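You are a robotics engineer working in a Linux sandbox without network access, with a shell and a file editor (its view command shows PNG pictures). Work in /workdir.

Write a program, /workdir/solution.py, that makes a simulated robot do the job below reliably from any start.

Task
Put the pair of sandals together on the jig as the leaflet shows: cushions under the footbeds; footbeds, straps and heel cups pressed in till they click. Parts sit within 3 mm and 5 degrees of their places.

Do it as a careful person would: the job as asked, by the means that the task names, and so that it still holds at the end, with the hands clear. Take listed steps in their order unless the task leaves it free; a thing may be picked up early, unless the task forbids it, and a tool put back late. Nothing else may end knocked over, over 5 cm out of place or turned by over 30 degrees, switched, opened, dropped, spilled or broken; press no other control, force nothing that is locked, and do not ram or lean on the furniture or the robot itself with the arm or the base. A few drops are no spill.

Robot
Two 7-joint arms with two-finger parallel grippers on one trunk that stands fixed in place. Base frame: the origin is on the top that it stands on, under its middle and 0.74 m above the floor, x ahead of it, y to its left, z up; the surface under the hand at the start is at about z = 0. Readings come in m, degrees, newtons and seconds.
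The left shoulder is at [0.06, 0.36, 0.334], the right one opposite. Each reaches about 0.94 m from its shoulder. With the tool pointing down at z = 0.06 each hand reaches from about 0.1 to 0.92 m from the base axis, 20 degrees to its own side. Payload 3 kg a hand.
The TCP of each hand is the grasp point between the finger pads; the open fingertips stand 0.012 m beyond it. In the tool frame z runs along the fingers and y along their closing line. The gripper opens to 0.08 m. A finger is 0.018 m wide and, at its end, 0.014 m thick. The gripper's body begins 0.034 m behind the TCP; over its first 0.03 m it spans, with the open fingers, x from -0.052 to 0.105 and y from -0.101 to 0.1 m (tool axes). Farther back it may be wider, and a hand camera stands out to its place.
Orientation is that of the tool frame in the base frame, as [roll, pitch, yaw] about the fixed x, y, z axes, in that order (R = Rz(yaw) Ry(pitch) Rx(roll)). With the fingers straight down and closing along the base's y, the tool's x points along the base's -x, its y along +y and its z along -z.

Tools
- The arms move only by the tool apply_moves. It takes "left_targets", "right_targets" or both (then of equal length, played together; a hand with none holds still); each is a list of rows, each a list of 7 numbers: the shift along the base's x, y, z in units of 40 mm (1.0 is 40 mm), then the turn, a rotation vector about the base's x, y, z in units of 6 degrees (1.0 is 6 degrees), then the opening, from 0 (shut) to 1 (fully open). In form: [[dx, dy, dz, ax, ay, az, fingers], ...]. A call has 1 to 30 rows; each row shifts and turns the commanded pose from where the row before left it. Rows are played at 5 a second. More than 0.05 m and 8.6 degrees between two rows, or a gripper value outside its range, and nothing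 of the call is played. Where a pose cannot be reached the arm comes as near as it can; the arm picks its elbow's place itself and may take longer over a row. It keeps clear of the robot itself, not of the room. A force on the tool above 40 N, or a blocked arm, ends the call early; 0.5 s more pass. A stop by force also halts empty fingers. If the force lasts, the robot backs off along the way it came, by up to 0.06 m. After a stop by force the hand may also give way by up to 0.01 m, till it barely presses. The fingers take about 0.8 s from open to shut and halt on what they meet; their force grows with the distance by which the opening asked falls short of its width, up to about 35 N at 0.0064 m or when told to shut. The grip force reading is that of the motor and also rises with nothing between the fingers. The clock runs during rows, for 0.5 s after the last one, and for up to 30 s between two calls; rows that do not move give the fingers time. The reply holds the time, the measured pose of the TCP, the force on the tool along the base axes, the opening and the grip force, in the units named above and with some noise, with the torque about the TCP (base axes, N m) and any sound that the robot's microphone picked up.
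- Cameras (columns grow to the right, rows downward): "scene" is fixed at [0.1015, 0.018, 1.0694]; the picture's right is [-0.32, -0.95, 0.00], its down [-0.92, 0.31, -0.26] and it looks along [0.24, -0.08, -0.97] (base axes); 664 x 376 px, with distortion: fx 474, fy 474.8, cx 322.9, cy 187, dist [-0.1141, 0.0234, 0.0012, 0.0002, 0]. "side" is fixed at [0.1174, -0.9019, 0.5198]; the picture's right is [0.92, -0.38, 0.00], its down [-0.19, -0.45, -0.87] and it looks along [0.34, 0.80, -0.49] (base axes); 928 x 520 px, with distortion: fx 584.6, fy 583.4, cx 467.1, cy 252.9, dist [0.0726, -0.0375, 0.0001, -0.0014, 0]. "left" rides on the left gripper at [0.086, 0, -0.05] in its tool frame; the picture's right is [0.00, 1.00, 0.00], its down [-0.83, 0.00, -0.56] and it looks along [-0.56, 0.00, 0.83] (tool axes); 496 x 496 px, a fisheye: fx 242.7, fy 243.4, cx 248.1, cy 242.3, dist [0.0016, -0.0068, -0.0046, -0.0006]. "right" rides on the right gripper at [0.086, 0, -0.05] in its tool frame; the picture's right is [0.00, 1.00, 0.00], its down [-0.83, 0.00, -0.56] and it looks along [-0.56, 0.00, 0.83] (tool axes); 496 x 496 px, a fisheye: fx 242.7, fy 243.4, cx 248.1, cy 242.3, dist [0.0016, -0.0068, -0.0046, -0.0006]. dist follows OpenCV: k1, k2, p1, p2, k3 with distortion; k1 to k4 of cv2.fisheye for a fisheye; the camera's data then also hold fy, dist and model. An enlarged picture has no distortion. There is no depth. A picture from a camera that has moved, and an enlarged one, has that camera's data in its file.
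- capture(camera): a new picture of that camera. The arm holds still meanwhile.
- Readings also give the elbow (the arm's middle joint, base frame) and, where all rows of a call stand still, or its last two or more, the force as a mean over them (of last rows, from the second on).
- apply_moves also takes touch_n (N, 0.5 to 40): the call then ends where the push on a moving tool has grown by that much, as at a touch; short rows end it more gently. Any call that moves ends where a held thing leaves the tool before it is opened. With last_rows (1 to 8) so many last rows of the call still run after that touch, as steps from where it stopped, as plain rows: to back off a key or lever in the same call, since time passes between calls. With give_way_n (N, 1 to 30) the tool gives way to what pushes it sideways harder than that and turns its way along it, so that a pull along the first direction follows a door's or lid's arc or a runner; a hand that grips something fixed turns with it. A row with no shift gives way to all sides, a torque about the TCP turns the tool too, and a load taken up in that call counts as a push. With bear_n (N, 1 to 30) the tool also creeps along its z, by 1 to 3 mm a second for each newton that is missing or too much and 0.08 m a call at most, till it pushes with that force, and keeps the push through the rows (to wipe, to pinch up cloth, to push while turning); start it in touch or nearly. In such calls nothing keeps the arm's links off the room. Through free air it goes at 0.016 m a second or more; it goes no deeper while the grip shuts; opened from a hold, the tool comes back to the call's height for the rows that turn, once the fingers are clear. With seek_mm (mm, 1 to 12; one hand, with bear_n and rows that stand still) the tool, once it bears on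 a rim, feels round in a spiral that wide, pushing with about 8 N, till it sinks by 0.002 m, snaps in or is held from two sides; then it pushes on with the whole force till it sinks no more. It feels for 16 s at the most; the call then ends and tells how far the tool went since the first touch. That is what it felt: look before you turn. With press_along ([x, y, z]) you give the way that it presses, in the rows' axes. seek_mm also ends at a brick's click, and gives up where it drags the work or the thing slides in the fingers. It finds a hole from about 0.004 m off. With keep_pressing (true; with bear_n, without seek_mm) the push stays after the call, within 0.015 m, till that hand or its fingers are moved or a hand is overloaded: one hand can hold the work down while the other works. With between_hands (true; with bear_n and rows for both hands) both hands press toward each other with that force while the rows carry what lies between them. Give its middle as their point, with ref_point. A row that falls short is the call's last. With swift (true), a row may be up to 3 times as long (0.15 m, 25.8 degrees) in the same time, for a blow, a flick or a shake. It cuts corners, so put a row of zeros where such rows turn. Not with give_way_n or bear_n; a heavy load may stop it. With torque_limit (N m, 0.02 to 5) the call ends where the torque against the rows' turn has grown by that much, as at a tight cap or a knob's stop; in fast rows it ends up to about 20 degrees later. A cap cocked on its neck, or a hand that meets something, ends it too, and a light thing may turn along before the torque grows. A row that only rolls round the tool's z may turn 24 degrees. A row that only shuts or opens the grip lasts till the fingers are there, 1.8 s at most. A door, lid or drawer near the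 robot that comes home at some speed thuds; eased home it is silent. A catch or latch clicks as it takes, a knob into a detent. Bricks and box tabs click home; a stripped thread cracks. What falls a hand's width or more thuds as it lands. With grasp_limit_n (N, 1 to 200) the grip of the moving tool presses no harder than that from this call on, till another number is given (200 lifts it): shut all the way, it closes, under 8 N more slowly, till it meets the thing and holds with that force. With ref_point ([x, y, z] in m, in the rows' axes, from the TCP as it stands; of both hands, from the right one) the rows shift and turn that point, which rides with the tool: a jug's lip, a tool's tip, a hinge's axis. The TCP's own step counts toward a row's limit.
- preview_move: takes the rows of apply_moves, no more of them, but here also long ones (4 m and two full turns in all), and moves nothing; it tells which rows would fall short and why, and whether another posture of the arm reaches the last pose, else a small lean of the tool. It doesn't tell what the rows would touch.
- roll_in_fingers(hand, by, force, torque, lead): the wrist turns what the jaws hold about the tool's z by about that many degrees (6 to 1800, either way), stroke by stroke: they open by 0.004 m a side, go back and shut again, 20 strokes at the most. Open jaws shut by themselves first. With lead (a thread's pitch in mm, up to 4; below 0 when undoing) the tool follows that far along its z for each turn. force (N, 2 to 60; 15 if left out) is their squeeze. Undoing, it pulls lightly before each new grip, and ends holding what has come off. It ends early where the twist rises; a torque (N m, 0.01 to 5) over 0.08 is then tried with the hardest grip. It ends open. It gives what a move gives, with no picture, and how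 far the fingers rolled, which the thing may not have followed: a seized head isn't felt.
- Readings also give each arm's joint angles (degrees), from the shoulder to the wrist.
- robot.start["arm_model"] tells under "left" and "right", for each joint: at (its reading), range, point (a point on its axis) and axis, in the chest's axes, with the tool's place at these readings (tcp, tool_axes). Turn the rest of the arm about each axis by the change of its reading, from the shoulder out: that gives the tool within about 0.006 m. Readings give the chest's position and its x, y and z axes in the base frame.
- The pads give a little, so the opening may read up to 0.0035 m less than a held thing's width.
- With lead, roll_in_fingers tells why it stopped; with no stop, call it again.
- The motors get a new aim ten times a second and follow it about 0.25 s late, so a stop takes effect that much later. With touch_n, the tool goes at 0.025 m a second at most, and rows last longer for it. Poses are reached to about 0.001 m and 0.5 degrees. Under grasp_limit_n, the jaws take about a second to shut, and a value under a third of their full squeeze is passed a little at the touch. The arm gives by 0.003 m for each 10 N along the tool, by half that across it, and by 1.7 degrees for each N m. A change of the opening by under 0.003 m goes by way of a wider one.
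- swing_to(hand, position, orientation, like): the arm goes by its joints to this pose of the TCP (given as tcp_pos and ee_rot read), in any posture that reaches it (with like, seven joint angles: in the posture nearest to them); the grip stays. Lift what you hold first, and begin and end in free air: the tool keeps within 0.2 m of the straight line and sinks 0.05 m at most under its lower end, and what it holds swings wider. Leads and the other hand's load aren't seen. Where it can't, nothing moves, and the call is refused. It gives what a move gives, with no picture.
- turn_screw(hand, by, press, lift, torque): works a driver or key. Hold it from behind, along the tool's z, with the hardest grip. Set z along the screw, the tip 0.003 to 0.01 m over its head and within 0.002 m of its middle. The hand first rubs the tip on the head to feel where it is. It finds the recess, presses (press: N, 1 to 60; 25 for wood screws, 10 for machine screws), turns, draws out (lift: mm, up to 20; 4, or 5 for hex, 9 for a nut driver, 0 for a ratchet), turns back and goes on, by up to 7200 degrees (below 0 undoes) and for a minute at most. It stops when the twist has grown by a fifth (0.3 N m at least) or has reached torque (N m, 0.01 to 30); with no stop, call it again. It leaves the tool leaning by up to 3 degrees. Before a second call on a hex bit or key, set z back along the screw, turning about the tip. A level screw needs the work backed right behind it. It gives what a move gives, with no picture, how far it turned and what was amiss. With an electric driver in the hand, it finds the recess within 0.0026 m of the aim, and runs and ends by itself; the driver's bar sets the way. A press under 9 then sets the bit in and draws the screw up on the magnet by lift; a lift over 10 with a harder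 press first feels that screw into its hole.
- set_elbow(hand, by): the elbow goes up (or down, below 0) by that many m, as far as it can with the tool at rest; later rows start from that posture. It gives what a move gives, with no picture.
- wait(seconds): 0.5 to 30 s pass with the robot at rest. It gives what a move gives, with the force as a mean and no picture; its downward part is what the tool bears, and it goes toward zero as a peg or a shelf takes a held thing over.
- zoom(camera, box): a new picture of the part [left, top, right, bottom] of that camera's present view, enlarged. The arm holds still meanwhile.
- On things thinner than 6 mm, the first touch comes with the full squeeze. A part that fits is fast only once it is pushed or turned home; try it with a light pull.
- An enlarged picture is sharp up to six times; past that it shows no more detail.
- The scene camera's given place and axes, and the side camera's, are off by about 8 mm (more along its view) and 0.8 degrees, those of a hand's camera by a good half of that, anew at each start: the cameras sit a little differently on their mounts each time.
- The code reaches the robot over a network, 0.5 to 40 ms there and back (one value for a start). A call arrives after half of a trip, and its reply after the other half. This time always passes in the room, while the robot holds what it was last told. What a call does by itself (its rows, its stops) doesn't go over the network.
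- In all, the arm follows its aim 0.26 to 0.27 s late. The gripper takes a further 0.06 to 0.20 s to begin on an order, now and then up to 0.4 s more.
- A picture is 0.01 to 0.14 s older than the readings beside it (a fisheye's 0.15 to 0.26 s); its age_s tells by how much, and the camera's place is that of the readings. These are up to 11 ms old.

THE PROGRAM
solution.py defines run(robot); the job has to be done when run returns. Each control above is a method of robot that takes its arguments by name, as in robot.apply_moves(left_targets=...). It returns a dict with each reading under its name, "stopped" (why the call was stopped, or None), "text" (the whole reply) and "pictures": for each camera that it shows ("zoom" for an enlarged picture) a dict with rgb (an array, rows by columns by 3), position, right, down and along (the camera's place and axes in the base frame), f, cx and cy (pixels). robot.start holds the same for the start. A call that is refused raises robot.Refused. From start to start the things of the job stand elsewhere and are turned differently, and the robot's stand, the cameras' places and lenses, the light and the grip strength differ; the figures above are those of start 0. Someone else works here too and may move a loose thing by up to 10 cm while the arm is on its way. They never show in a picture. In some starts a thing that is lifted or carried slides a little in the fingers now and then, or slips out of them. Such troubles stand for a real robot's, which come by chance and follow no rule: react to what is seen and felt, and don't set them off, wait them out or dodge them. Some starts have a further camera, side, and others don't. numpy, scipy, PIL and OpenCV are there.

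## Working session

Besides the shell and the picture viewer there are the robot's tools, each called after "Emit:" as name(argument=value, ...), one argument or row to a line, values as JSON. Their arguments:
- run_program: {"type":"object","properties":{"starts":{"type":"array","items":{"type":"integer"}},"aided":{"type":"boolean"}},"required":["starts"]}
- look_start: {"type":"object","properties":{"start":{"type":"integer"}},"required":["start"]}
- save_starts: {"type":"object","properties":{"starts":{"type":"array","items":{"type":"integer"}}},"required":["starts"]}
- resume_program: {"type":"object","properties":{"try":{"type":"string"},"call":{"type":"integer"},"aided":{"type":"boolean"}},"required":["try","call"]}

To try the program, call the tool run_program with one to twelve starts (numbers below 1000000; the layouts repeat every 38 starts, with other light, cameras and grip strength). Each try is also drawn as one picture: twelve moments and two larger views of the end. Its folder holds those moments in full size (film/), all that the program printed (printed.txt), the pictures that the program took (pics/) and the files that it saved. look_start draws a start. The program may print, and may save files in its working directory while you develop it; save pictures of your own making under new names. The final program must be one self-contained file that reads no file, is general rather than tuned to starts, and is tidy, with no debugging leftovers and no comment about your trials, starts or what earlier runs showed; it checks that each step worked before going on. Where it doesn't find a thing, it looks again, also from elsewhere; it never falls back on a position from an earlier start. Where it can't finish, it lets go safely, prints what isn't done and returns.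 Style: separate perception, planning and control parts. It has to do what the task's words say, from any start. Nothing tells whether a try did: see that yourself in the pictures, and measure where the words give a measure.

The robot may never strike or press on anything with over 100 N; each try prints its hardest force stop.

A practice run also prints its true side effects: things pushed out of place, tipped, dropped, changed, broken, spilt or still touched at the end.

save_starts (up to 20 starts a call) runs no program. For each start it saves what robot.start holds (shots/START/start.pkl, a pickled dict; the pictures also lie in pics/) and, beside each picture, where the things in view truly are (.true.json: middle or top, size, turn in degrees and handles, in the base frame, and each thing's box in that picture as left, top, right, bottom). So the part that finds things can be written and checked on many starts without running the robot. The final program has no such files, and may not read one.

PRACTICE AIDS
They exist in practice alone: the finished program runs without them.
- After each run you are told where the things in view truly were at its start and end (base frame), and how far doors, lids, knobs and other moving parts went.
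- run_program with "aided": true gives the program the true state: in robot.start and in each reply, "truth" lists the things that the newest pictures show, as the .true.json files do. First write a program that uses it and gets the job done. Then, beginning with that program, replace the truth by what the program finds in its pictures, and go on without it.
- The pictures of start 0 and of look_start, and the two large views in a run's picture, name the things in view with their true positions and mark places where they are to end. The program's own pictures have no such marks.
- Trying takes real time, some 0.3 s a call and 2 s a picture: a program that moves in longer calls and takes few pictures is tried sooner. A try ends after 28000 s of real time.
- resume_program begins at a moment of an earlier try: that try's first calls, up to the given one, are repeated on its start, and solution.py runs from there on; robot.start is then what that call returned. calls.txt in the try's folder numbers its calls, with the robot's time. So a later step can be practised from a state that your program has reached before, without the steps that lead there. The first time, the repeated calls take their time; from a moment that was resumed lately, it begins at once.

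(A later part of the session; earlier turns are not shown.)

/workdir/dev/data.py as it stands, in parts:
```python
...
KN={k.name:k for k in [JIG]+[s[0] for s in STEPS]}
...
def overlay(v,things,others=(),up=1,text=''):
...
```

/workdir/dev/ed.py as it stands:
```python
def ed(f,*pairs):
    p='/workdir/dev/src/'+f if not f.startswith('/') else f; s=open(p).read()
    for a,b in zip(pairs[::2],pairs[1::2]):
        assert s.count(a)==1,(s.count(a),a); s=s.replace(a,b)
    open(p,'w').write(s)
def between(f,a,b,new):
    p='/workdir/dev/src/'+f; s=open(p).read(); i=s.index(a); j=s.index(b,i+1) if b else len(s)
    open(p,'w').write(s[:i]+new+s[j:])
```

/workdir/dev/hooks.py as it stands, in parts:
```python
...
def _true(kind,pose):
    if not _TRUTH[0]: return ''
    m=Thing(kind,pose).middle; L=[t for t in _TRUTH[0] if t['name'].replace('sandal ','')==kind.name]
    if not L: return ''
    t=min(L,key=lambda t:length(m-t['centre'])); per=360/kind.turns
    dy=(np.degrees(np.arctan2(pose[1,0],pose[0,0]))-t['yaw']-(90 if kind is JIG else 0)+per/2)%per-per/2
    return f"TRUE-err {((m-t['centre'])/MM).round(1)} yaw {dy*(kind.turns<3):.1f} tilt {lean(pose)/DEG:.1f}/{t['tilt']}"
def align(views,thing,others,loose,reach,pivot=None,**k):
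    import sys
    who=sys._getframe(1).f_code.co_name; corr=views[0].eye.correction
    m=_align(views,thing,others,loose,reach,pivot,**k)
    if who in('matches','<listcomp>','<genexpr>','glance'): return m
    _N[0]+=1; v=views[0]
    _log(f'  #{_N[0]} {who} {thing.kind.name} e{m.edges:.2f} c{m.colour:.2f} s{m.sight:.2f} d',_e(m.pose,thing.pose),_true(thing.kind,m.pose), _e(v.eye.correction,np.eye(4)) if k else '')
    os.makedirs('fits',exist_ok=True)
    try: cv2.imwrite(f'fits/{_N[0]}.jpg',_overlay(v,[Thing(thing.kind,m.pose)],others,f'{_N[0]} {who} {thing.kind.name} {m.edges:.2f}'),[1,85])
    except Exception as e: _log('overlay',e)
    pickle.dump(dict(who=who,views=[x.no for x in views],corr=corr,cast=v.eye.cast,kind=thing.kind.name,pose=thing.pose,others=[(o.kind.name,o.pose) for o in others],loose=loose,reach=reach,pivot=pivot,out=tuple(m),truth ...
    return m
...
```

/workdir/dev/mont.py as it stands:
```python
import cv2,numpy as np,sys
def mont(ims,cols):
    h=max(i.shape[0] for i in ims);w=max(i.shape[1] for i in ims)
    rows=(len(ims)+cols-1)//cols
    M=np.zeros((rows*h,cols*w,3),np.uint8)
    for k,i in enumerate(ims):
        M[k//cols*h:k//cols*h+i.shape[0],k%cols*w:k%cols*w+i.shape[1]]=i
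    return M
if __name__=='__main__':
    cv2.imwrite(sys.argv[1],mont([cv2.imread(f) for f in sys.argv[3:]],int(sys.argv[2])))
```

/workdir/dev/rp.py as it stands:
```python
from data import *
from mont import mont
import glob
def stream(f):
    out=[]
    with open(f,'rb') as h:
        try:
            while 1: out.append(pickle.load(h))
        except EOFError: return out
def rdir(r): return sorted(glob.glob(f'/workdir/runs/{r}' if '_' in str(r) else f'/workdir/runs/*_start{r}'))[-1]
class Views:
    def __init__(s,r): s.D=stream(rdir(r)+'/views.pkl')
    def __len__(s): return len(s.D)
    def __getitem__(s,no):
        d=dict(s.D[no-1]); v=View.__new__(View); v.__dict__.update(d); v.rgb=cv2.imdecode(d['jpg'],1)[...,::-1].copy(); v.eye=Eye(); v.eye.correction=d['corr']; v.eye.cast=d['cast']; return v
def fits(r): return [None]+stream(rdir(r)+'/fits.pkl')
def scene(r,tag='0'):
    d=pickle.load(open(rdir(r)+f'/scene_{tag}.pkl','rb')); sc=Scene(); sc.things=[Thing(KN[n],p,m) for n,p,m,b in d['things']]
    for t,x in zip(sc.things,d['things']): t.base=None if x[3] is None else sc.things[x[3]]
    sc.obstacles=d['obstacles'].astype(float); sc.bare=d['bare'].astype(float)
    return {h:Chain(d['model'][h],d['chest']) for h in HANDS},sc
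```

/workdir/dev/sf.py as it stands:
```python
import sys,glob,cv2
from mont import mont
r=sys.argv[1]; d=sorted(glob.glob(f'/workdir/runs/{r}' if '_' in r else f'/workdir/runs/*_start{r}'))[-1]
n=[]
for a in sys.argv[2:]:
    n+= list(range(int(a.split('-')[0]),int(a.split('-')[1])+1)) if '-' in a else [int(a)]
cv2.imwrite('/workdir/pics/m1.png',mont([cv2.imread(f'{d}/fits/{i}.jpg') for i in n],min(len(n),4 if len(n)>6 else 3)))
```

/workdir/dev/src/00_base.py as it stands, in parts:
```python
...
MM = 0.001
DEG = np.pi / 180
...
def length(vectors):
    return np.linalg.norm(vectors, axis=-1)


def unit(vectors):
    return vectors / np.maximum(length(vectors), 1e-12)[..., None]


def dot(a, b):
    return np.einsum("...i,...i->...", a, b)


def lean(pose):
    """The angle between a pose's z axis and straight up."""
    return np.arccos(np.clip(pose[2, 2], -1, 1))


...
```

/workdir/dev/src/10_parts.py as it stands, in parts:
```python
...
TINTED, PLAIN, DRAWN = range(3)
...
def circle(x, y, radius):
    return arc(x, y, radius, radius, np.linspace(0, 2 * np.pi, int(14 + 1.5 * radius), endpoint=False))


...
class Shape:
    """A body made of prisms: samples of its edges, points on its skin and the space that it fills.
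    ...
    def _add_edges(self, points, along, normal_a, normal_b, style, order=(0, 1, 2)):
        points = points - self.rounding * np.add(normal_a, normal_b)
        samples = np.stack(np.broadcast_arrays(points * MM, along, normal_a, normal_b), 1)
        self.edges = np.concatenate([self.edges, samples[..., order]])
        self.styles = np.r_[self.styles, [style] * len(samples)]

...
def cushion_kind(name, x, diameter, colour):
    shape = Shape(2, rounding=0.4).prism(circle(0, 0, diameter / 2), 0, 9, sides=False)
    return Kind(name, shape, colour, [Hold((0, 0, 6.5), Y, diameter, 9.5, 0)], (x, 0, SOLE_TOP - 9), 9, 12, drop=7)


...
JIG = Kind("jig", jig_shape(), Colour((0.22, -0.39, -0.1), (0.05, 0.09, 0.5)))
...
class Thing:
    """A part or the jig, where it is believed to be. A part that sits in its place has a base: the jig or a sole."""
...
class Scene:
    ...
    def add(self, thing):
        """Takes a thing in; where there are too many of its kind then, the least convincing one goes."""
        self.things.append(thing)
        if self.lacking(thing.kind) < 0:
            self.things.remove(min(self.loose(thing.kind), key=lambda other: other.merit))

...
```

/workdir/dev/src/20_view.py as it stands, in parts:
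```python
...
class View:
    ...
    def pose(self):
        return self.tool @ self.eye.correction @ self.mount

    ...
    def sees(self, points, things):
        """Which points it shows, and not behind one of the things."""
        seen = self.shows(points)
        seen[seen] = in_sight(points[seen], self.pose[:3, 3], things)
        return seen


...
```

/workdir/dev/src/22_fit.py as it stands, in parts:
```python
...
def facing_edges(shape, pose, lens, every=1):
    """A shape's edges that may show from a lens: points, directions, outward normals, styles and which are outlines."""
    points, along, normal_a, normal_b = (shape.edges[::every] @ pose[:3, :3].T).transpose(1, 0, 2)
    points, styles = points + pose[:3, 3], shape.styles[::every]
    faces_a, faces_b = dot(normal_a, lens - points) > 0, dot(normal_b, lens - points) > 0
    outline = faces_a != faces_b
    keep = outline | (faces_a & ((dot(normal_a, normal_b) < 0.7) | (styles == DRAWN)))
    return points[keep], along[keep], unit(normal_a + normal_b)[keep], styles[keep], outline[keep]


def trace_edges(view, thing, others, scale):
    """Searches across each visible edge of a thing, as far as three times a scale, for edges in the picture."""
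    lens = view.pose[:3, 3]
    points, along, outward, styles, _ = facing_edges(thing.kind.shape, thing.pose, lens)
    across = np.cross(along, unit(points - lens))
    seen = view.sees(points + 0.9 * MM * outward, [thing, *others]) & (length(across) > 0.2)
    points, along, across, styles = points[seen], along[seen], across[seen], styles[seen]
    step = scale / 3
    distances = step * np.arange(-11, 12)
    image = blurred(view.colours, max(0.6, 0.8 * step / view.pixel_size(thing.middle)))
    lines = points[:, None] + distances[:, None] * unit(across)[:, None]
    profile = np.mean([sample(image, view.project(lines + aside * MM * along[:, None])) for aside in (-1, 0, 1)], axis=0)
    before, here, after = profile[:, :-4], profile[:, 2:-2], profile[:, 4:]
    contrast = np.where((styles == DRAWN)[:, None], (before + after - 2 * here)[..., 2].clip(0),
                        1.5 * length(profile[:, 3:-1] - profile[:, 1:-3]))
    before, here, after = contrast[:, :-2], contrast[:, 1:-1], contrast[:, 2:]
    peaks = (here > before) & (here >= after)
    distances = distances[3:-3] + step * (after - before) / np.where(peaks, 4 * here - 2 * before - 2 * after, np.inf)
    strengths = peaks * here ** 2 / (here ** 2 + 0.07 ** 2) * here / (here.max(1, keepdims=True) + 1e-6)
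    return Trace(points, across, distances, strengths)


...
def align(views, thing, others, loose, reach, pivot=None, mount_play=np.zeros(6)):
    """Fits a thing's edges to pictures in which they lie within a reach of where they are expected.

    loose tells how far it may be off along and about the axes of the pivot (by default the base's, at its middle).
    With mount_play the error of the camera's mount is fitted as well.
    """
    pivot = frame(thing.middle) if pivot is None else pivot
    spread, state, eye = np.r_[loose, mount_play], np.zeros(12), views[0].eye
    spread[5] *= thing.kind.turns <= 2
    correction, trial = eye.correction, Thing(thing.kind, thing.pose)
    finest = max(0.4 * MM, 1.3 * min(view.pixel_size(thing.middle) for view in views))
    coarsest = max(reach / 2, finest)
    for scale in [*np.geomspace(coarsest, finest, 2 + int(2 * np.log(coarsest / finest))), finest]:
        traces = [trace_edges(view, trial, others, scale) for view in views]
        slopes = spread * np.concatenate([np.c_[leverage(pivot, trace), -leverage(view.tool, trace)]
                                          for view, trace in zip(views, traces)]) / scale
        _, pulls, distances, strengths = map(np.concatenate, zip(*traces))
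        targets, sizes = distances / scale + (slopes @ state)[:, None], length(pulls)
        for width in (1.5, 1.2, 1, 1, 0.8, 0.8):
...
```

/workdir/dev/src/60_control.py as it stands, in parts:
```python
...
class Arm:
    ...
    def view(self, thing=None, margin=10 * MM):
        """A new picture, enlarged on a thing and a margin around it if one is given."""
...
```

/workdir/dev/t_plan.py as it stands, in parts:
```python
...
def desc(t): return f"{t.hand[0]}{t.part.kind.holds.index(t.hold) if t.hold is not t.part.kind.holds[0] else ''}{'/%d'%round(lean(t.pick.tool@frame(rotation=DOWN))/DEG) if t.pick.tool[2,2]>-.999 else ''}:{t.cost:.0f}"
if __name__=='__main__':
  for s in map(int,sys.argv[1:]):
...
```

```bash
cd /workdir/dev; sed -n '/======== heel cushion/,$p' /workdir/runs/021_start11/dev.txt | cut -c1-200 | head -120
```

```text
  285.7 step ======== heel cushion -1 real 270 cpu 64
  285.7 pick right heel cushion at [0.31 0.23 0.01] hold (0, 0, 6.5) tilt 0 cost 1.0 lift 0.050
  287.5     swing   [0.4709, -0.1018, 0.2387] F [0.3, 0.3, 0.8] op 0.0757   [ 46.  17.   2. 110.  -1.  53.  49.]
  289.7     swing   [0.4383, 0.3604, 0.6274] F [0.2, 0.3, 0.1] op 0.0757   [  0. -25.  -0. 100.   0. 105.   0.]
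  290.9     swing   [0.5445, -0.2128, 0.5202] F [0.4, -0.1, -0.6] op 0.0803   [ 16.  -9.   0. 101.  -0.  88.  -6.]
  293.2     swing   [0.3114, 0.2355, 0.0658] F [0.2, -0.7, 0.5] op 0.0803   [ 66.  39.   1. 104.  -1.  37. -22.]
  294.3     apply 1x [0. 0. 0.] f42  [0.3116, 0.2355, 0.0658] F [-0.1, -0.1, 0.4] op 0.042   
  295.3   #19 track heel cushion e0.89 c0.97 s1.00 d [-2.1 -0.5  0.4  0.   0.   0. ] TRUE-err [-0.2 -0.3  0.1] yaw -0.0 tilt 0.0/0 
  296.2     apply 1x [-1.4 -0.6  0.6] f42  [0.3108, 0.2353, 0.0666] F [-0.3, 0.1, -0.8] op 0.042   
  297.4     apply 3x [ -0.9  -0.6 -30. ] f42  [0.3106, 0.2347, 0.0366] F [-0.6, 0.6, 0.0] op 0.042   
  298.4   #20 track heel cushion e0.88 c0.96 s1.00 d [-0.  -0.2  0.3  0.   0.   0. ] TRUE-err [-0.2 -0.5  0.3] yaw -0.0 tilt 0.0/0 
  299.8     apply 4x [ -0.9  -0.4 -19.4] f42 {'touch_n': 6} [0.3098, 0.2348, 0.0177] F [-1.0, -1.3, 0.0] op 0.042   
  301.2     apply 1x [0. 0. 0.] f0  [0.3098, 0.2348, 0.0176] F [-0.1, 1.0, -0.5] op 0.0263   
  302.5     apply 3x [ 0.  0. 50.] f0  [0.3096, 0.2341, 0.0684] F [-0.1, -0.3, 0.1] op 0.0084   
  302.5 SETBACK in pick : the heel cushion slipped out of the fingers
  302.5 find_again 
  302.5 search_near 
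  303.9     apply 1x [0. 0. 0.] f80  [0.3096, 0.2342, 0.0684] F [-0.1, -1.0, -0.3] op 0.0795   
  306.9     swing   [0.3058, 0.3237, 0.2211] F [0.0, -0.4, -0.5] op 0.0795   [65. 38.  7. 79. -5. 63. 73.]
  307.9 pick right heel cushion at [0.31 0.23 0.01] hold (0, 0, 6.5) tilt 0 cost 1.0 lift 0.050
  311.8     swing   [0.3076, 0.235, 0.0663] F [0.2, -0.6, 0.3] op 0.0795   [ 62.  38.   6. 105.  -6.  37. -19.]
  313.0     apply 1x [0. 0. 0.] f42  [0.3077, 0.235, 0.0663] F [0.1, 0.8, 0.3] op 0.0418   
  314.0   #21 track heel cushion e0.88 c0.96 s1.00 d [ 0.2 -0.9  0.4  0.   0.   0. ] TRUE-err [-0.3  0.6  0.2] yaw -0.0 tilt 0.0/0 
  315.3     apply 3x [  0.   -0.4 -29.7] f42  [0.308, 0.2344, 0.0366] F [0.0, 0.4, 0.2] op 0.0418   
  316.3   #22 track heel cushion e0.89 c0.96 s1.00 d [-0.1 -0.3  0.2  0.   0.   0. ] TRUE-err [-0.4  0.2  0.4] yaw -0.0 tilt 0.0/0 
  317.7     apply 4x [ -0.3  -0.3 -19.9] f42 {'touch_n': 6} [0.3073, 0.2339, 0.016] F [0.4, 0.0, 0.3] op 0.0418   
  318.5     apply 1x [0.3 0.3 0.7] f42  [0.308, 0.2351, 0.0157] F [-0.3, 0.4, 0.6] op 0.0418   
  319.2     apply 1x [-0.3 -0.7  1. ] f42  [0.3069, 0.2349, 0.0176] F [0.0, 0.3, -0.1] op 0.0418   
  319.9     apply 1x [ 0.6 -0.5 -0.6] f42  [0.3071, 0.2334, 0.0175] F [1.1, 0.8, 0.4] op 0.0418   
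  320.7     apply 1x [ 0.4  0.7 -0.5] f42  [0.3068, 0.2345, 0.0165] F [1.6, 0.4, 0.1] op 0.0418   
  321.4     apply 1x [ 0.7 -0.2  0.3] f42  [0.3077, 0.2337, 0.0168] F [-0.7, 0.3, -1.1] op 0.0418   
  322.5     apply 1x [0. 0. 0.] f0  [0.3078, 0.2333, 0.0172] F [-0.5, 0.1, 0.7] op 0.0264   
  323.7     apply 3x [ 0.  0. 50.] f0  [0.3097, 0.2332, 0.0655] F [0.8, -0.4, 0.1] op 0.0264   
  324.7   #23 measure_load heel cushion e0.88 c0.91 s0.86 d [ 0.  -0.9  1.1 -2.   0.3 -0. ] TRUE-err [ 0.1 -0.3  1.9] yaw -0.0 tilt 2.0/0 
  324.7 insert 
  327.2     swing   [0.286, -0.083, 0.1078] F [0.3, -0.2, -0.1] op 0.0264   [ 53.  -2.  -1. 165.   6.  16. -74.]
  328.2   #24 measure_load heel cushion e0.88 c0.91 s0.93 d [ 0.3 -0.3 -2.2 -0.9 -0.5 -0. ] TRUE-err [ 0.2 -0.3  1.9] yaw -0.0 tilt 1.0/2 
  328.2   #25 track left sole e0.91 c0.84 s1.00 d [ 0.  -1.6 -0.7 -0.  -0.  -0.1] TRUE-err [-0.   0.   1.1] yaw -0.3 tilt 0.2/0 
  329.1     apply 1x [-0.2 -1.1 -0.4] f0  [0.2867, -0.0834, 0.1076] F [0.4, -0.2, -0.4] op 0.0264   
  329.8     apply 1x [-0.7 -0.6 -0.2] f0  [0.2854, -0.0844, 0.1076] F [-0.2, 0.8, 0.6] op 0.0264   
  331.2     apply 4x [  0.5   0.3 -43.3] f0  [0.287, -0.0839, 0.0629] F [-0.1, 0.4, 0.3] op 0.0264   
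  332.2   #26 measure_load heel cushion e0.88 c0.90 s0.93 d [ 0.1  0.1 -0.3  0.1 -0.2 -0. ] TRUE-err [ 0.6 -0.3  1.4] yaw -0.0 tilt 0.2/3 
  332.2   #27 track left sole e0.85 c0.77 s0.80 d [ 0.1 -0.1 -0.4  0.   0.  -0.1] TRUE-err [ 0.1 -0.1  0.7] yaw -0.4 tilt 0.2/0 
  333.0     apply 1x [-0.5 -0.2 -0.3] f0  [0.2858, -0.0843, 0.0633] F [1.2, 0.8, -0.6] op 0.0264   
  333.8     apply 1x [ 0.1  0.  -0.8] f0  [0.2858, -0.0843, 0.0624] F [0.0, 0.6, -0.7] op 0.0264   
  335.1     apply 5x [ 0.2  0.  -9.2] f0 {'touch_n': 5} [0.2844, -0.0838, 0.0601] F [0.4, -0.4, 0.4] op 0.0264 stopped in row 4 (right hand): the force on the tool changed by as much as was asked; the
  335.8     apply 1x [ 1.6 -0.5  4.1] f0  [0.2856, -0.0846, 0.0632] F [0.0, -0.3, -0.7] op 0.0264   
  336.8   #28 measure_load heel cushion e0.89 c0.92 s0.93 d [-0.3  0.3  0.6  1.5  0.9  0. ] TRUE-err [ 0.5 -0.8  1.4] yaw -0.0 tilt 1.6/5 
  336.8   #29 track left sole e0.86 c0.78 s0.80 d [ 0.   0.2 -0.  -0.  -0.   0. ] TRUE-err [0.1 0.2 0.7] yaw -0.3 tilt 0.2/0 
  337.7     apply 1x [ 0.3  0.6 -1.2] f0  [0.2866, -0.0837, 0.0625] F [0.1, -0.9, -0.8] op 0.0264   
  338.4     apply 1x [-0.5 -0.2 -0.7] f0  [0.2863, -0.0838, 0.0624] F [0.4, -0.4, -0.8] op 0.0264   
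  339.2     apply 1x [-0.2 -0.1 -0.6] f0  [0.2861, -0.0839, 0.061] F [-0.1, -0.1, -0.4] op 0.0264   
  339.9     apply 1x [-0.1 -0.   0.5] f0  [0.2865, -0.0839, 0.0621] F [0.9, 0.1, 0.2] op 0.0264   
  340.6     apply 1x [-0.4 -0.  -0.4] f0  [0.2854, -0.0844, 0.0611] F [-0.4, 0.2, -0.6] op 0.0264   
  341.9     apply 5x [ 0.6  0.5 -8.5] f0 {'touch_n': 5} [0.2857, -0.084, 0.0588] F [-0.3, 0.8, 0.1] op 0.0264 stopped in row 4 (right hand): the force on the tool changed by as much as was asked; the 
  355.0     apply 10x [0. 0. 0.] f0 {'bear_n': 12, 'seek_mm': 4} [0.2857, -0.0848, 0.0536] F [0.2, 0.2, 0.8] op 0.0264 stopped in row 10 (right hand): the force on the tool passed its limit at 40 N (t
  355.0 release 
  355.9     apply 1x [0. 0. 0.] f42  [0.2856, -0.0848, 0.0535] F [0.7, -0.6, 0.0] op 0.0424  ['stops so far: 1, the hardest at 40 N'] 
  357.0     apply 3x [ 0.  0. 50.] f42  [0.285, -0.0867, 0.1023] F [-0.1, 0.4, -0.6] op 0.0425  ['stops so far: 1, the hardest at 40 N'] 
  358.0     wait   [0.2852, -0.0863, 0.1026] F [0.3, 0.3, -0.1] op 0.0425  ['stops so far: 1, the hardest at 40 N'] 
  358.0   #30 track heel cushion e0.81 c0.86 s0.82 d [-0.6 -0.8  1.9  1.2  1.  -0. ] TRUE-err [ 1.5 -1.4  2.9] yaw 0.0 tilt 1.6/0 
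  358.0 step ======== ball cushion -1 real 326 cpu 67
  358.0 pick left ball cushion at [0.43 0.25 0.01] hold (0, 0, 6.5) tilt 0 cost 0.9 lift 0.050
  361.6     swing   [0.4388, -0.3606, 0.6281] F [0.0, -0.8, -0.2] op 0.0425  ['stops so far: 1, the hardest at 40 N'] [  1. -25.  -1. 100.  -0. 105.   0.]
  364.6     swing   [0.4343, 0.2543, 0.0663] F [0.0, 0.1, -0.4] op 0.0757  ['stops so far: 1, the hardest at 40 N'] [ 14.  10.   2. 157.  -2.  13.  47.]
  365.7     apply 1x [0. 0. 0.] f50  [0.4343, 0.2543, 0.0663] F [0.5, -0.1, -0.3] op 0.0496  ['stops so far: 1, the hardest at 40 N'] 
  366.7     wait   [0.4343, 0.2543, 0.0663] F [-0.3, -1.2, 0.3] op 0.0496  ['stops so far: 1, the hardest at 40 N'] 
  366.7   #31 track ball cushion e0.88 c0.94 s1.00 d [-1.8 -0.3  0.5  0.   0.   0. ] TRUE-err [0.6 0.1 0.2] yaw 0.0 tilt 0.0/0 
  367.7     apply 1x [-1.4 -0.2  0.4] f50  [0.433, 0.2548, 0.0663] F [0.2, -0.2, -0.1] op 0.0496  ['stops so far: 1, the hardest at 40 N'] 
  368.8     apply 3x [ -0.4  -0.7 -29.6] f50  [0.4318, 0.2531, 0.0369] F [0.0, -0.1, -0.4] op 0.0496  ['stops so far: 1, the hardest at 40 N'] 
  369.8     wait   [0.4319, 0.2531, 0.0367] F [0.6, -0.1, 0.5] op 0.0496  ['stops so far: 1, the hardest at 40 N'] 
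  369.8   #32 track ball cushion e0.89 c0.93 s1.00 d [-0.2 -0.1  0.3  0.   0.   0. ] TRUE-err [ 0.4 -0.   0.6] yaw 0.0 tilt 0.0/0 
  371.2     apply 4x [  0.5   0.9 -19.6] f50 {'touch_n': 6} [0.4325, 0.2538, 0.0176] F [0.1, 0.7, 0.6] op 0.0496  ['stops so far: 1, the hardest at 40 N'] 
  372.9     apply 1x [0. 0. 0.] f0  [0.4326, 0.2538, 0.0175] F [0.6, -0.4, 0.4] op 0.0345  ['stops so far: 1, the hardest at 40 N'] 
  374.0     apply 3x [ 0.  0. 50.] f0  [0.4325, 0.2531, 0.0694] F [0.4, -0.3, 0.7] op 0.0345  ['stops so far: 1, the hardest at 40 N'] 
  375.0     wait   [0.4327, 0.253, 0.0694] F [0.0, 0.1, 0.5] op 0.0345  ['stops so far: 1, the hardest at 40 N'] 
  375.0   #33 measure_load ball cushion e0.88 c0.91 s0.94 d [ 0.4 -0.3  0.4 -0.8  0.1  0. ] TRUE-err [ 0.  -0.2  0.9] yaw 0.0 tilt 0.7/0 
  375.0 insert 
  377.2     swing   [0.5119, 0.0452, 0.175] F [0.2, 0.3, -0.5] op 0.0345  ['stops so far: 1, the hardest at 40 N'] [ 29.  10.   6. 136.  -3.  22.  -8.]
  379.2     swing   [0.3842, -0.0842, 0.1074] F [0.1, -0.1, 0.3] op 0.0345  ['stops so far: 1, the hardest at 40 N'] [ 47.  21.   6. 128.  -5.  30. -63.]
  380.2     wait   [0.3844, -0.0841, 0.1078] F [0.6, 0.5, -0.7] op 0.0345  ['stops so far: 1, the hardest at 40 N'] 
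  380.2   #34 measure_load ball cushion e0.89 c0.44 s0.92 d [ 1.1  2.1  1.3  1.9 -1.   0. ] TRUE-err [0.1 1.8 2.6] yaw 0.0 tilt 2.5/1 
  380.2   #35 track left sole e0.85 c0.78 s0.87 d [-1.4  0.6  0.1  0.   0.  -0. ] TRUE-err [-0.3  0.8  0.8] yaw -0.4 tilt 0.2/0 
  381.1     apply 1x [-1.8 -0.7 -2.5] f0  [0.3838, -0.0844, 0.1056] F [-0.3, -0.1, 0.9] op 0.0345  ['stops so far: 1, the hardest at 40 N'] 
  382.4     apply 4x [ -1.6  -0.6 -43.9] f0  [0.3801, -0.0842, 0.0613] F [-0.2, 0.4, 0.0] op 0.0345  ['stops so far: 1, the hardest at 40 N'] 
  383.4     wait   [0.38, -0.0842, 0.0617] F [-0.4, 0.3, -0.3] op 0.0345  ['stops so far: 1, the hardest at 40 N'] 
  383.4   #36 measure_load ball cushion e0.89 c0.51 s0.92 d [ 0.2 -0.2 -0.3 -0.2 -0.4  0. ] TRUE-err [0.6 2.1 2.1] yaw 0.0 tilt 0.5/3 
  383.4   #37 track left sole e0.83 c0.57 s0.62 d [-0.1  0.3 -0.2  0.   0.  -0. ] TRUE-err [-0.4  1.1  0.6] yaw -0.4 tilt 0.2/0 
  384.3     apply 1x [ 1.6 -0.2 -1.5] f0  [0.3821, -0.085, 0.0599] F [-0.2, 1.0, -0.6] op 0.0345  ['stops so far: 1, the hardest at 40 N'] 
  385.1     apply 1x [-0.1  0.4 -0. ] f0  [0.3828, -0.0842, 0.0598] F [0.2, 0.0, -0.4] op 0.0345  ['stops so far: 1, the hardest at 40 N'] 
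  385.8     apply 1x [-0.6 -0.2  0.1] f0  [0.3815, -0.0848, 0.0599] F [0.8, -0.5, 0.2] op 0.0345  ['stops so far: 1, the hardest at 40 N'] 
  386.5     apply 1x [ 0.4  0.2 -0. ] f0  [0.3816, -0.0847, 0.06] F [0.0, -0.2, 0.5] op 0.0345  ['stops so far: 1, the hardest at 40 N'] 
  387.2     apply 1x [ 0.3  0.2 -0.1] f0  [0.3827, -0.0843, 0.0609] F [0.7, -0.7, -0.2] op 0.0345  ['stops so far: 1, the hardest at 40 N'] 
  389.0     apply 6x [ -0.7  -0.2 -10. ] f0 {'touch_n': 5} [0.3826, -0.0845, 0.0539] F [0.5, -0.1, 0.4] op 0.0345 stopped in row 6 (left hand): the force on the tool changed by as much as was asked; t
  389.0 release 
  389.9     apply 1x [0. 0. 0.] f50  [0.3826, -0.0845, 0.0539] F [0.0, 0.4, 0.0] op 0.0495  ['stops so far: 1, the hardest at 40 N'] 
  391.1     apply 3x [ 0.  0. 50.] f50  [0.382, -0.0834, 0.1035] F [-0.4, -0.4, -0.6] op 0.0495  ['stops so far: 1, the hardest at 40 N'] 
  392.1     wait   [0.3821, -0.0836, 0.1034] F [0.7, -0.2, 0.5] op 0.0495  ['stops so far: 1, the hardest at 40 N'] 
  392.1   #38 track ball cushion e0.92 c0.53 s0.83 d [ 0.8  1.9  3.6 -1.   0.7 -0. ] TRUE-err [1.4 3.9 4.9] yaw 0.0 tilt 1.0/0 
  392.1 SETBACK in insert : it doesn't sit right
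  392.1 pick right ball cushion at [ 0.32 -0.52  0.01] hold (0, 0, 6.5) tilt 23 cost 3.6 lift 0.050
  397.1     swing   [0.439, 0.3602, 0.6272] F [0.2, 0.3, 0.0] op 0.0495  ['stops so far: 1, the hardest at 40 N'] [  1. -25.  -0. 100.  -0. 105.   0.]
  399.5     swing   [0.323, -0.5153, 0.0685] F [-0.8, -0.1, -0.6] op 0.0425  ['stops so far: 1, the hardest at 40 N'] [-13.   7. -16. 158.  -5.  39.  -8.]
  400.4     apply 1x [0. 0. 0.] f50  [0.324, -0.5148, 0.0694] F [-0.7, -0.2, 0.4] op 0.0505  ['stops so far: 1, the hardest at 40 N'] 
  401.4     wait   [0.3239, -0.5149, 0.0694] F [0.3, 0.6, 0.3] op 0.0505  ['stops so far: 1, the hardest at 40 N'] 
  401.4   #39 track ball cushion e0.91 c0.89 s1.00 d [-0.4 -1.4  0.4  0.   0.   0. ] TRUE-err [0.3 0.8 0.2] yaw -0.0 tilt 0.0/0 
  402.7     apply 3x [ -0.6  -1.3 -29.9] f50  [0.3231, -0.5161, 0.0387] F [0.3, -0.4, -0.1] op 0.0505  ['stops so far: 1, the hardest at 40 N'] 
  403.7     wait   [0.3231, -0.5161, 0.0386] F [-0.3, 0.7, 0.0] op 0.0505  ['stops so far: 1, the hardest at 40 N'] 
  403.7   #40 track ball cushion e0.92 c0.91 s1.00 d [-0.1 -0.   0.4  0.   0.   0. ] TRUE-err [0.2 0.8 0.6] yaw -0.0 tilt 0.0/0 
  405.1     apply 4x [  0.2  -0.1 -18.7] f50 {'touch_n': 6} [0.323, -0.5155, 0.0197] F [-0.4, 1.0, -0.8] op 0.0505  ['stops so far: 1, the hardest at 40 N'] 
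  405.8     apply 1x [ 0.2 -0.6  0.2] f50  [0.3236, -0.5165, 0.0197] F [0.2, 0.0, 0.5] op 0.0505  ['stops so far: 1, the hardest at 40 N'] 
  407.5     apply 1x [0. 0. 0.] f0  [0.3235, -0.5164, 0.0196] F [0.1, 0.2, -0.8] op 0.0347  ['stops so far: 1, the hardest at 40 N'] 
  408.4     apply 2x [ 0.  0. 50.] f0  [0.3236, -0.5157, 0.0691] F [-1.4, 0.3, -0.4] op 0.0347  ['stops so far: 1, the hardest at 40 N'] 
  409.4     wait   [0.3236, -0.5157, 0.0687] F [0.5, 0.5, 0.1] op 0.0347  ['stops so far: 1, the hardest at 40 N'] 
  409.4   #41 measure_load ball cushion e0.93 c0.86 s0.96 d [ 1.   0.  -1.  -0.6 -2.7 -0. ] TRUE-err [ 0.2  0.4 -0.3] yaw -0.0 tilt 2.6/0 
  409.4 insert 
  412.6     swing   [0.3817, -0.0826, 0.1413] F [-0.7, -0.3, -0.6] op 0.0347  ['stops so far: 1, the hardest at 40 N'] [ -12.    4.   40.  151. -102.    2.  -80.]
  413.6     swing   [0.3823, -0.0826, 0.1112] F [0.8, 0.1, 0.2] op 0.0347  ['stops so far: 1, the hardest at 40 N'] [ -12.   12.   42.  148. -116.    7.  -68.]
  414.7     wait   [0.3822, -0.0827, 0.1114] F [-0.1, 0.4, -0.8] op 0.0347  ['stops so far: 1, the hardest at 40 N'] 
  414.7   #42 measure_load ball cushion e0.93 c0.92 s0.94 d [ 0.2  0.8  0.2  0.4 -0.3  0.1] TRUE-err [-0.4  0.  -0.4] yaw -0.0 tilt 0.7/3 
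```

```bash
cd /workdir/dev; grep -E '#|SETB' /workdir/runs/021_start3/dev.txt | cut -c1-200 | head -40
```

```text
   68.7   #1 calibrate jig e0.61 c0.97 s1.00 d [-1.9 -3.8 -0.   0.   0.   0. ] TRUE-err [ 0.3  0.5 -0. ] yaw -0.1 tilt 0.0/0 [ 4.4 -1.8 -8.3 -0.3 -0.2 -0.2]
   97.7   #2 calibrate jig e0.48 c0.97 s1.00 d [-0.3 -0.1 -0.   0.   0.   0. ] TRUE-err [ 0.   0.4 -0. ] yaw -0.1 tilt 0.0/0 [ 4.5  3.  -4.7  0.   0.1  0. ]
  160.1   #3 track left sole e0.81 c0.92 s1.00 d [-0.5 -0.3  0.7  0.   0.  -0. ] TRUE-err [-0.1 -0.3  1.1] yaw 0.0 tilt 0.0/0 
  162.5   #4 track left sole e0.79 c0.88 s1.00 d [-0.2 -0.2  0.1  0.   0.  -0. ] TRUE-err [-0.3 -0.5  1.2] yaw -0.0 tilt 0.0/0 
  168.0   #5 measure_load left sole e0.81 c0.71 s0.84 d [-0.   0.1  0.3  0.2  0.2 -0.2] TRUE-err [-0.6  0.2  1.2] yaw -0.3 tilt 0.1/0 
  170.6   #6 measure_load left sole e0.79 c0.74 s0.85 d [ 0.1  0.  -0.5  0.1 -0.  -0. ] TRUE-err [-0.4 -0.   0.9] yaw -0.0 tilt 0.2/0 
  170.6   #7 track jig e0.60 c0.97 s0.62 d [-0.2 -0.6 -0.   0.   0.   0. ] TRUE-err [-0.2 -0.3 -0.1] yaw -0.1 tilt 0.0/0 
  172.9   #8 measure_load left sole e0.81 c0.72 s0.84 d [-0.3 -0.1  0.3 -0.   0.1 -0. ] TRUE-err [-0.6 -0.2  1.4] yaw -0.1 tilt 0.3/0 
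  172.9   #9 track jig e0.58 c0.92 s0.50 d [-0.2 -0.5  0.2  0.   0.  -0. ] TRUE-err [-0.3 -0.8  0.1] yaw -0.1 tilt 0.0/0 
  182.3   #10 track left sole e0.86 c0.87 s1.00 d [0.6 1.2 1.3 0.1 0.  0.2] TRUE-err [-0.5  0.3  1.4] yaw 0.1 tilt 0.1/0 
  194.2   #11 track right sole e0.89 c0.89 s1.00 d [ 0.3 -0.6  0.4  0.   0.  -0. ] TRUE-err [-0.2  0.3  0.9] yaw 0.1 tilt 0.0/0 
  197.6   #12 track right sole e0.88 c0.88 s0.99 d [ 0.1 -0.3 -0.   0.   0.   0. ] TRUE-err [-0.1 -0.   0.9] yaw 0.1 tilt 0.0/0 
  203.7   #13 measure_load right sole e0.85 c0.79 s0.78 d [ 0.2 -0.   0.2  0.   0.  -0. ] TRUE-err [ 0.8 -0.2  0.4] yaw -0.0 tilt 0.1/0 
  206.9   #14 measure_load right sole e0.85 c0.78 s0.77 d [-0.4  0.2 -0.1  0.  -0.1 -0. ] TRUE-err [-0.1 -0.1  1.2] yaw -0.2 tilt 0.1/0 
  206.9   #15 track jig e0.71 c0.97 s0.37 d [0.7 1.7 0.1 0.  0.  0. ] TRUE-err [0.3 1.  0.2] yaw -0.1 tilt 0.0/0 
  210.0   #16 measure_load right sole e0.86 c0.76 s0.78 d [-0.1 -0.3  0.1  0.   0.1  0.1] TRUE-err [0.4 0.5 0.6] yaw -0.1 tilt 0.1/0 
  210.0   #17 track jig e0.71 c0.96 s0.32 d [0.2 0.2 0.1 0.  0.  0. ] TRUE-err [0.5 1.1 0.2] yaw -0.0 tilt 0.0/0 
  216.1   #18 measure_load right sole e0.88 c0.75 s0.74 d [ 3.   0.4 -0.5 -0.1 -2.8  0.6] TRUE-err [0.1 0.4 0.8] yaw -0.3 tilt 2.4/2 
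  216.1   #19 track jig e0.72 c0.97 s0.35 d [-0.1 -0.2  0.2  0.   0.  -0. ] TRUE-err [0.5 0.9 0.4] yaw -0.1 tilt 0.0/0 
  224.9   #20 track right sole e0.92 c0.87 s1.00 d [0.2 0.2 0.8 0.  0.  0.5] TRUE-err [0.7 0.1 1.2] yaw -0.6 tilt 0.0/0 
  233.9   #21 track heel cushion e0.87 c0.96 s1.00 d [ 0.3 -0.6  0.4  0.   0.   0. ] TRUE-err [ 0.6 -0.1  0.1] yaw 0.0 tilt 0.0/0 
  237.0   #22 track heel cushion e0.89 c0.97 s1.00 d [-0.2  0.   0.2  0.   0.   0. ] TRUE-err [ 0.4 -0.   0.3] yaw 0.0 tilt 0.0/0 
  245.3   #23 measure_load heel cushion e0.90 c0.92 s0.89 d [0.5 0.7 0.4 0.4 0.1 0. ] TRUE-err [0.7 1.3 0.5] yaw 0.0 tilt 0.3/3 
  249.8   #24 measure_load heel cushion e0.89 c0.93 s0.89 d [ 0.5 -0.5  0.5 -1.4 -0.4 -0. ] TRUE-err [0.2 0.3 1.5] yaw 0.0 tilt 1.2/3 
  249.8   #25 track left sole e0.79 c0.77 s1.00 d [-0.5 -1.5 -0.5  0.  -0.   0. ] TRUE-err [-0.2  0.5  1.2] yaw 0.1 tilt 0.1/0 
  253.0   #26 measure_load heel cushion e0.88 c0.93 s0.89 d [-0.   0.1  0.1 -0.3  0.3  0. ] TRUE-err [-0.2  0.1  1.4] yaw 0.0 tilt 0.5/3 
  253.0   #27 track left sole e0.78 c0.58 s0.77 d [-0.  -0.1 -0.2 -0.   0.  -0. ] TRUE-err [-0.2  0.5  1. ] yaw 0.1 tilt 0.1/0 
  261.4   #28 track heel cushion e0.84 c0.82 s0.80 d [ 0.  -1.6  2.1  2.4  0.4 -0. ] TRUE-err [ 1.7 -2.4  3.7] yaw 0.0 tilt 2.6/0 
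  261.4 SETBACK in insert : it doesn't sit right
  275.2   #29 track heel cushion e0.89 c0.96 s1.00 d [-1.4  0.   0.4  0.   0.   0. ] TRUE-err [-0.1 -0.2 -0. ] yaw 0.0 tilt 0.0/0 
  278.3   #30 track heel cushion e0.91 c0.96 s1.00 d [ 0.1 -0.3  0.2  0.   0.   0. ] TRUE-err [-0.  -0.5  0.2] yaw 0.0 tilt 0.0/0 
  283.0   #31 measure_load heel cushion e0.85 c0.80 s0.89 d [-0.1 -0.3  1.1 -0.8 -1.  -0. ] TRUE-err [-0.2 -0.2  1.5] yaw 0.0 tilt 1.3/0 
  288.6   #32 measure_load heel cushion e0.90 c0.88 s0.91 d [-1.8 -0.  -1.5 -0.2  2.6  0. ] TRUE-err [-1.5  0.1 -0.3] yaw 0.0 tilt 2.5/1 
  288.6   #33 track left sole e0.93 c0.84 s1.00 d [-0.8 -0.7 -0.1  0.  -0.   0.1] TRUE-err [-0.1 -0.3  0.9] yaw 0.1 tilt 0.1/0 
  292.6   #34 measure_load heel cushion e0.90 c0.89 s0.89 d [ 0.7 -0.2 -0.3 -0.2 -0.5 -0. ] TRUE-err [-0.7 -0.6 -0.3] yaw 0.0 tilt 0.6/1 
  292.6   #35 track left sole e0.89 c0.74 s0.67 d [ 0.2 -0.  -0.2 -0.  -0.  -0. ] TRUE-err [ 0.1 -0.3  0.8] yaw 0.1 tilt 0.1/0 
  301.1   #36 track heel cushion e0.82 c0.96 s0.57 d [-1.3  0.9  5.5 -1.9  2.5  0. ] TRUE-err [-2.1 -0.3 -2.3] yaw 0.0 tilt 3.1/0 
  301.1 SETBACK in insert : it doesn't sit right
  301.1 SETBACK in step : the heel cushion couldn't be put in
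```

```bash
cd /workdir/dev; python sf.py 021_start11 22 26 28 30 34 36 38 42
```

```text
(no output)
```

View /workdir/pics/m1.png

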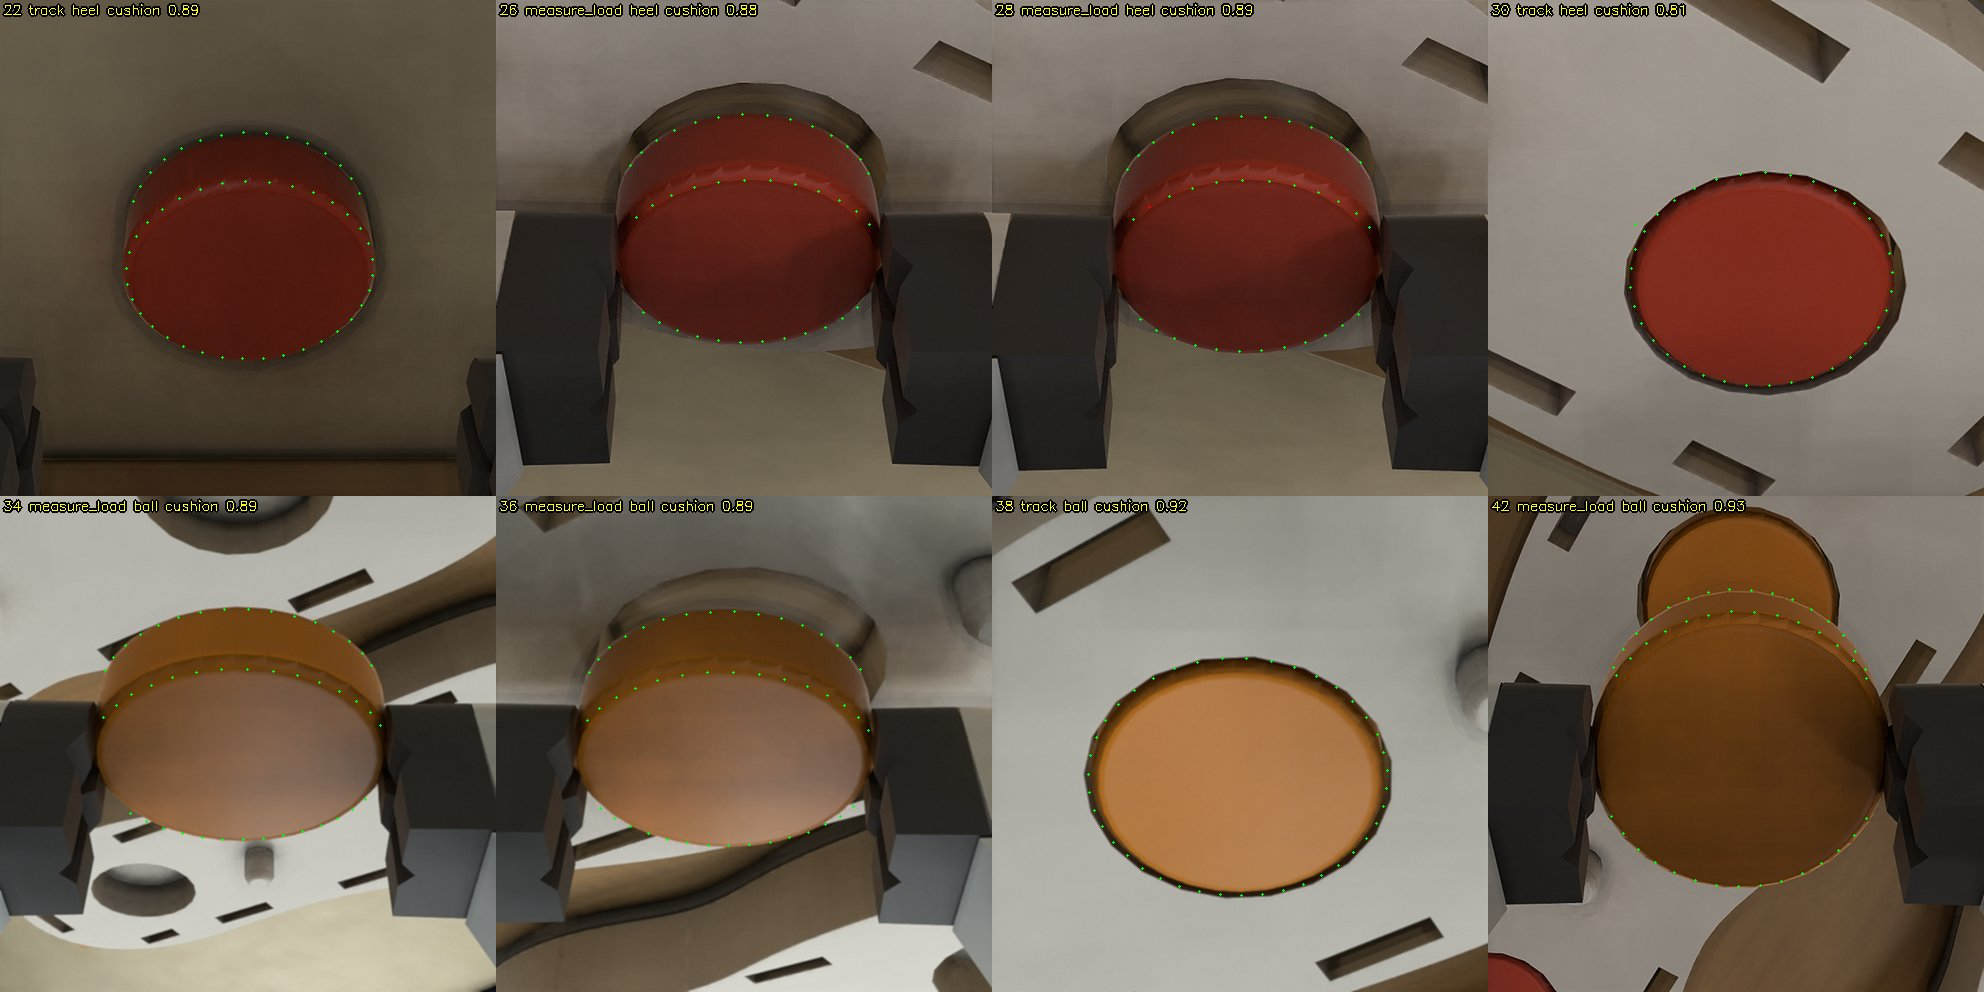

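```bash
cd /workdir/dev; python - <<'E'
from ed import *
ed('10_parts.py',"        points = points - self.rounding * np.add(normal_a, normal_b)\n","","Shape(2, rounding=0.4)","Shape(1.5, rounding=1)")
ed('22_fit.py',
"""    points, along, outward, styles, _ = facing_edges(thing.kind.shape, thing.pose, lens)
    across = np.cross(along, unit(points - lens))
    seen = view.sees(points + 0.9 * MM * outward, [thing, *others]) & (length(across) > 0.2)
""","""    points, along, outward, styles, _ = facing_edges(thing.kind.shape, thing.pose, lens)
    across = np.cross(along, unit(points - lens))
    seen = view.sees(points + 0.9 * MM * outward, [thing, *others]) & (length(across) > 0.2)
""",
"""    keep = outline | (faces_a & ((dot(normal_a, normal_b) < 0.7) | (styles == DRAWN)))
""","""    keep = outline | (faces_a & ((dot(normal_a, normal_b) < 0.7) | (styles == DRAWN)))
    if shape.rounding:
        across = unit(np.cross(along, points - lens))
        across *= np.sign(dot(across, normal_a + normal_b))[:, None]
        keep, points = outline, points + shape.rounding * MM * (across - normal_a - normal_b)
""","max(0.4 * MM, 1.3 * min","max(0.25 * MM, 1.3 * min")
ed('10_parts.py',"int(14 + 1.5 * radius)","int(14 + 2.5 * radius)")
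E
cat > refit.py <<'E'
from rp import *
import sys
np.set_printoptions(precision=2,suppress=True,linewidth=200)
def true_of(f,kind,pose):
    m=Thing(kind,pose).middle; L=[t for t in f['truth'] or [] if t['name'].replace('sandal ','')==kind.name]
    return min(L,key=lambda t:length(m-t['centre'])) if L else None
def terr(f,kind,pose):
    t=true_of(f,kind,pose)
    if not t: return ''
    per=360/kind.turns; m=Thing(kind,pose).middle
    dy=(np.degrees(np.arctan2(pose[1,0],pose[0,0]))-t['yaw']-(90 if kind is JIG else 0)+per/2)%per-per/2
    return f"{((m-t['centre'])/MM).round(1)} yaw {dy*(kind.turns<3):.1f} tilt {lean(pose)/DEG:.1f}/{t['tilt']}"
def setup(V,f):
    vs=[V[n] for n in f['views']]
    for v in vs: v.eye=vs[0].eye
    vs[0].eye.correction=f['corr']
    return vs,Thing(KN[f['kind']],f['pose']),[Thing(KN[n],p) for n,p in f['others']]
if __name__=='__main__':
    r=sys.argv[1]; V=Views(r); F=fits(r); ims=[]
    for n,f in enumerate(F):
        if f and all(a in f['who']+' '+f['kind'] for a in sys.argv[2:]):
            vs,t,o=setup(V,f); m=align(vs,t,o,f['loose'],f['reach'],f['pivot'])
            print(n,f['who'],f['kind'],f'e{m.edges:.2f}','old',terr(f,t.kind,f['out'][0]),'new',terr(f,t.kind,m.pose))
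            ims.append(overlay(vs[0],[Thing(t.kind,m.pose)],o,text=str(n)))
    cv2.imwrite('/workdir/pics/m1.png',mont(ims[:12],4))
E
python refit.py 021_start3 cushion load; python refit.py 021_start11 cushion load
```

```text
23 measure_load heel cushion e0.94 old [0.7 1.3 0.5] yaw 0.0 tilt 0.3/3 new [ 1.4  1.6 -0. ] yaw 0.0 tilt 1.3/3
24 measure_load heel cushion e0.95 old [0.2 0.4 1.5] yaw 0.0 tilt 1.2/3 new [-0.4  1.8  0.3] yaw 0.0 tilt 1.4/3
26 measure_load heel cushion e0.93 old [-0.2  0.2  1.4] yaw 0.0 tilt 0.5/3 new [-0.9  1.6  0.3] yaw 0.0 tilt 1.1/3
31 measure_load heel cushion e0.93 old [-0.2 -0.2  1.5] yaw 0.0 tilt 1.3/0 new [-1.9  0.7 -0.2] yaw 0.0 tilt 0.5/0
32 measure_load heel cushion e0.95 old [-1.5  0.1 -0.3] yaw 0.0 tilt 2.5/1 new [-1.6 -0.  -0.3] yaw 0.0 tilt 0.4/1
34 measure_load heel cushion e0.95 old [-0.7 -0.6 -0.3] yaw 0.0 tilt 0.6/1 new [ 4.8 -0.5  2.1] yaw 0.0 tilt 5.1/1
23 measure_load heel cushion e0.95 old [ 0.1 -0.3  1.9] yaw -0.0 tilt 2.0/0 new [-0.1  1.7  0.1] yaw -0.0 tilt 0.6/0
24 measure_load heel cushion e0.95 old [ 0.3 -0.3  1.9] yaw -0.0 tilt 1.0/2 new [-1.   1.8 -0.1] yaw -0.0 tilt 1.2/2
26 measure_load heel cushion e0.94 old [ 0.6 -0.3  1.4] yaw -0.0 tilt 0.2/3 new [-0.3  1.3 -0.1] yaw -0.0 tilt 1.3/3
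28 measure_load heel cushion e0.94 old [ 0.5 -0.8  1.4] yaw -0.0 tilt 1.6/5 new [-0.7  1.1 -0.3] yaw -0.0 tilt 3.3/5
33 measure_load ball cushion e0.94 old [ 0.1 -0.2  0.9] yaw 0.0 tilt 0.7/0 new [1.1 0.1 0. ] yaw 0.0 tilt 0.5/0
34 measure_load ball cushion e0.94 old [0.  1.8 2.6] yaw 0.0 tilt 2.5/1 new [-1.  -0.1  0.7] yaw 0.0 tilt 1.2/1
36 measure_load ball cushion e0.93 old [0.6 2.1 2.1] yaw 0.0 tilt 0.5/3 new [-0.6  0.3  0.4] yaw 0.0 tilt 1.6/3
41 measure_load ball cushion e0.94 old [ 0.2  0.4 -0.3] yaw -0.0 tilt 2.6/0 new [ 0.7  0.3 -0.7] yaw -0.0 tilt 1.1/0
42 measure_load ball cushion e0.93 old [-0.4  0.  -0.4] yaw -0.0 tilt 0.7/3 new [-3.6 -2.  -4.4] yaw -0.0 tilt 9.4/3
44 measure_load ball cushion e0.97 old [1.5 1.3 1.9] yaw -0.0 tilt 6.3/2 new [-0.5 -0.  -0.2] yaw -0.0 tilt 3.2/2
46 measure_load ball cushion e0.94 old [1.2 1.1 1.5] yaw -0.0 tilt 4.6/2 new [0.5 0.6 0.4] yaw -0.0 tilt 0.8/2
48 measure_load ball cushion e0.94 old [0.1 0.8 1.4] yaw -0.0 tilt 4.1/1 new [-0.4  0.4  0. ] yaw -0.0 tilt 0.3/1
```

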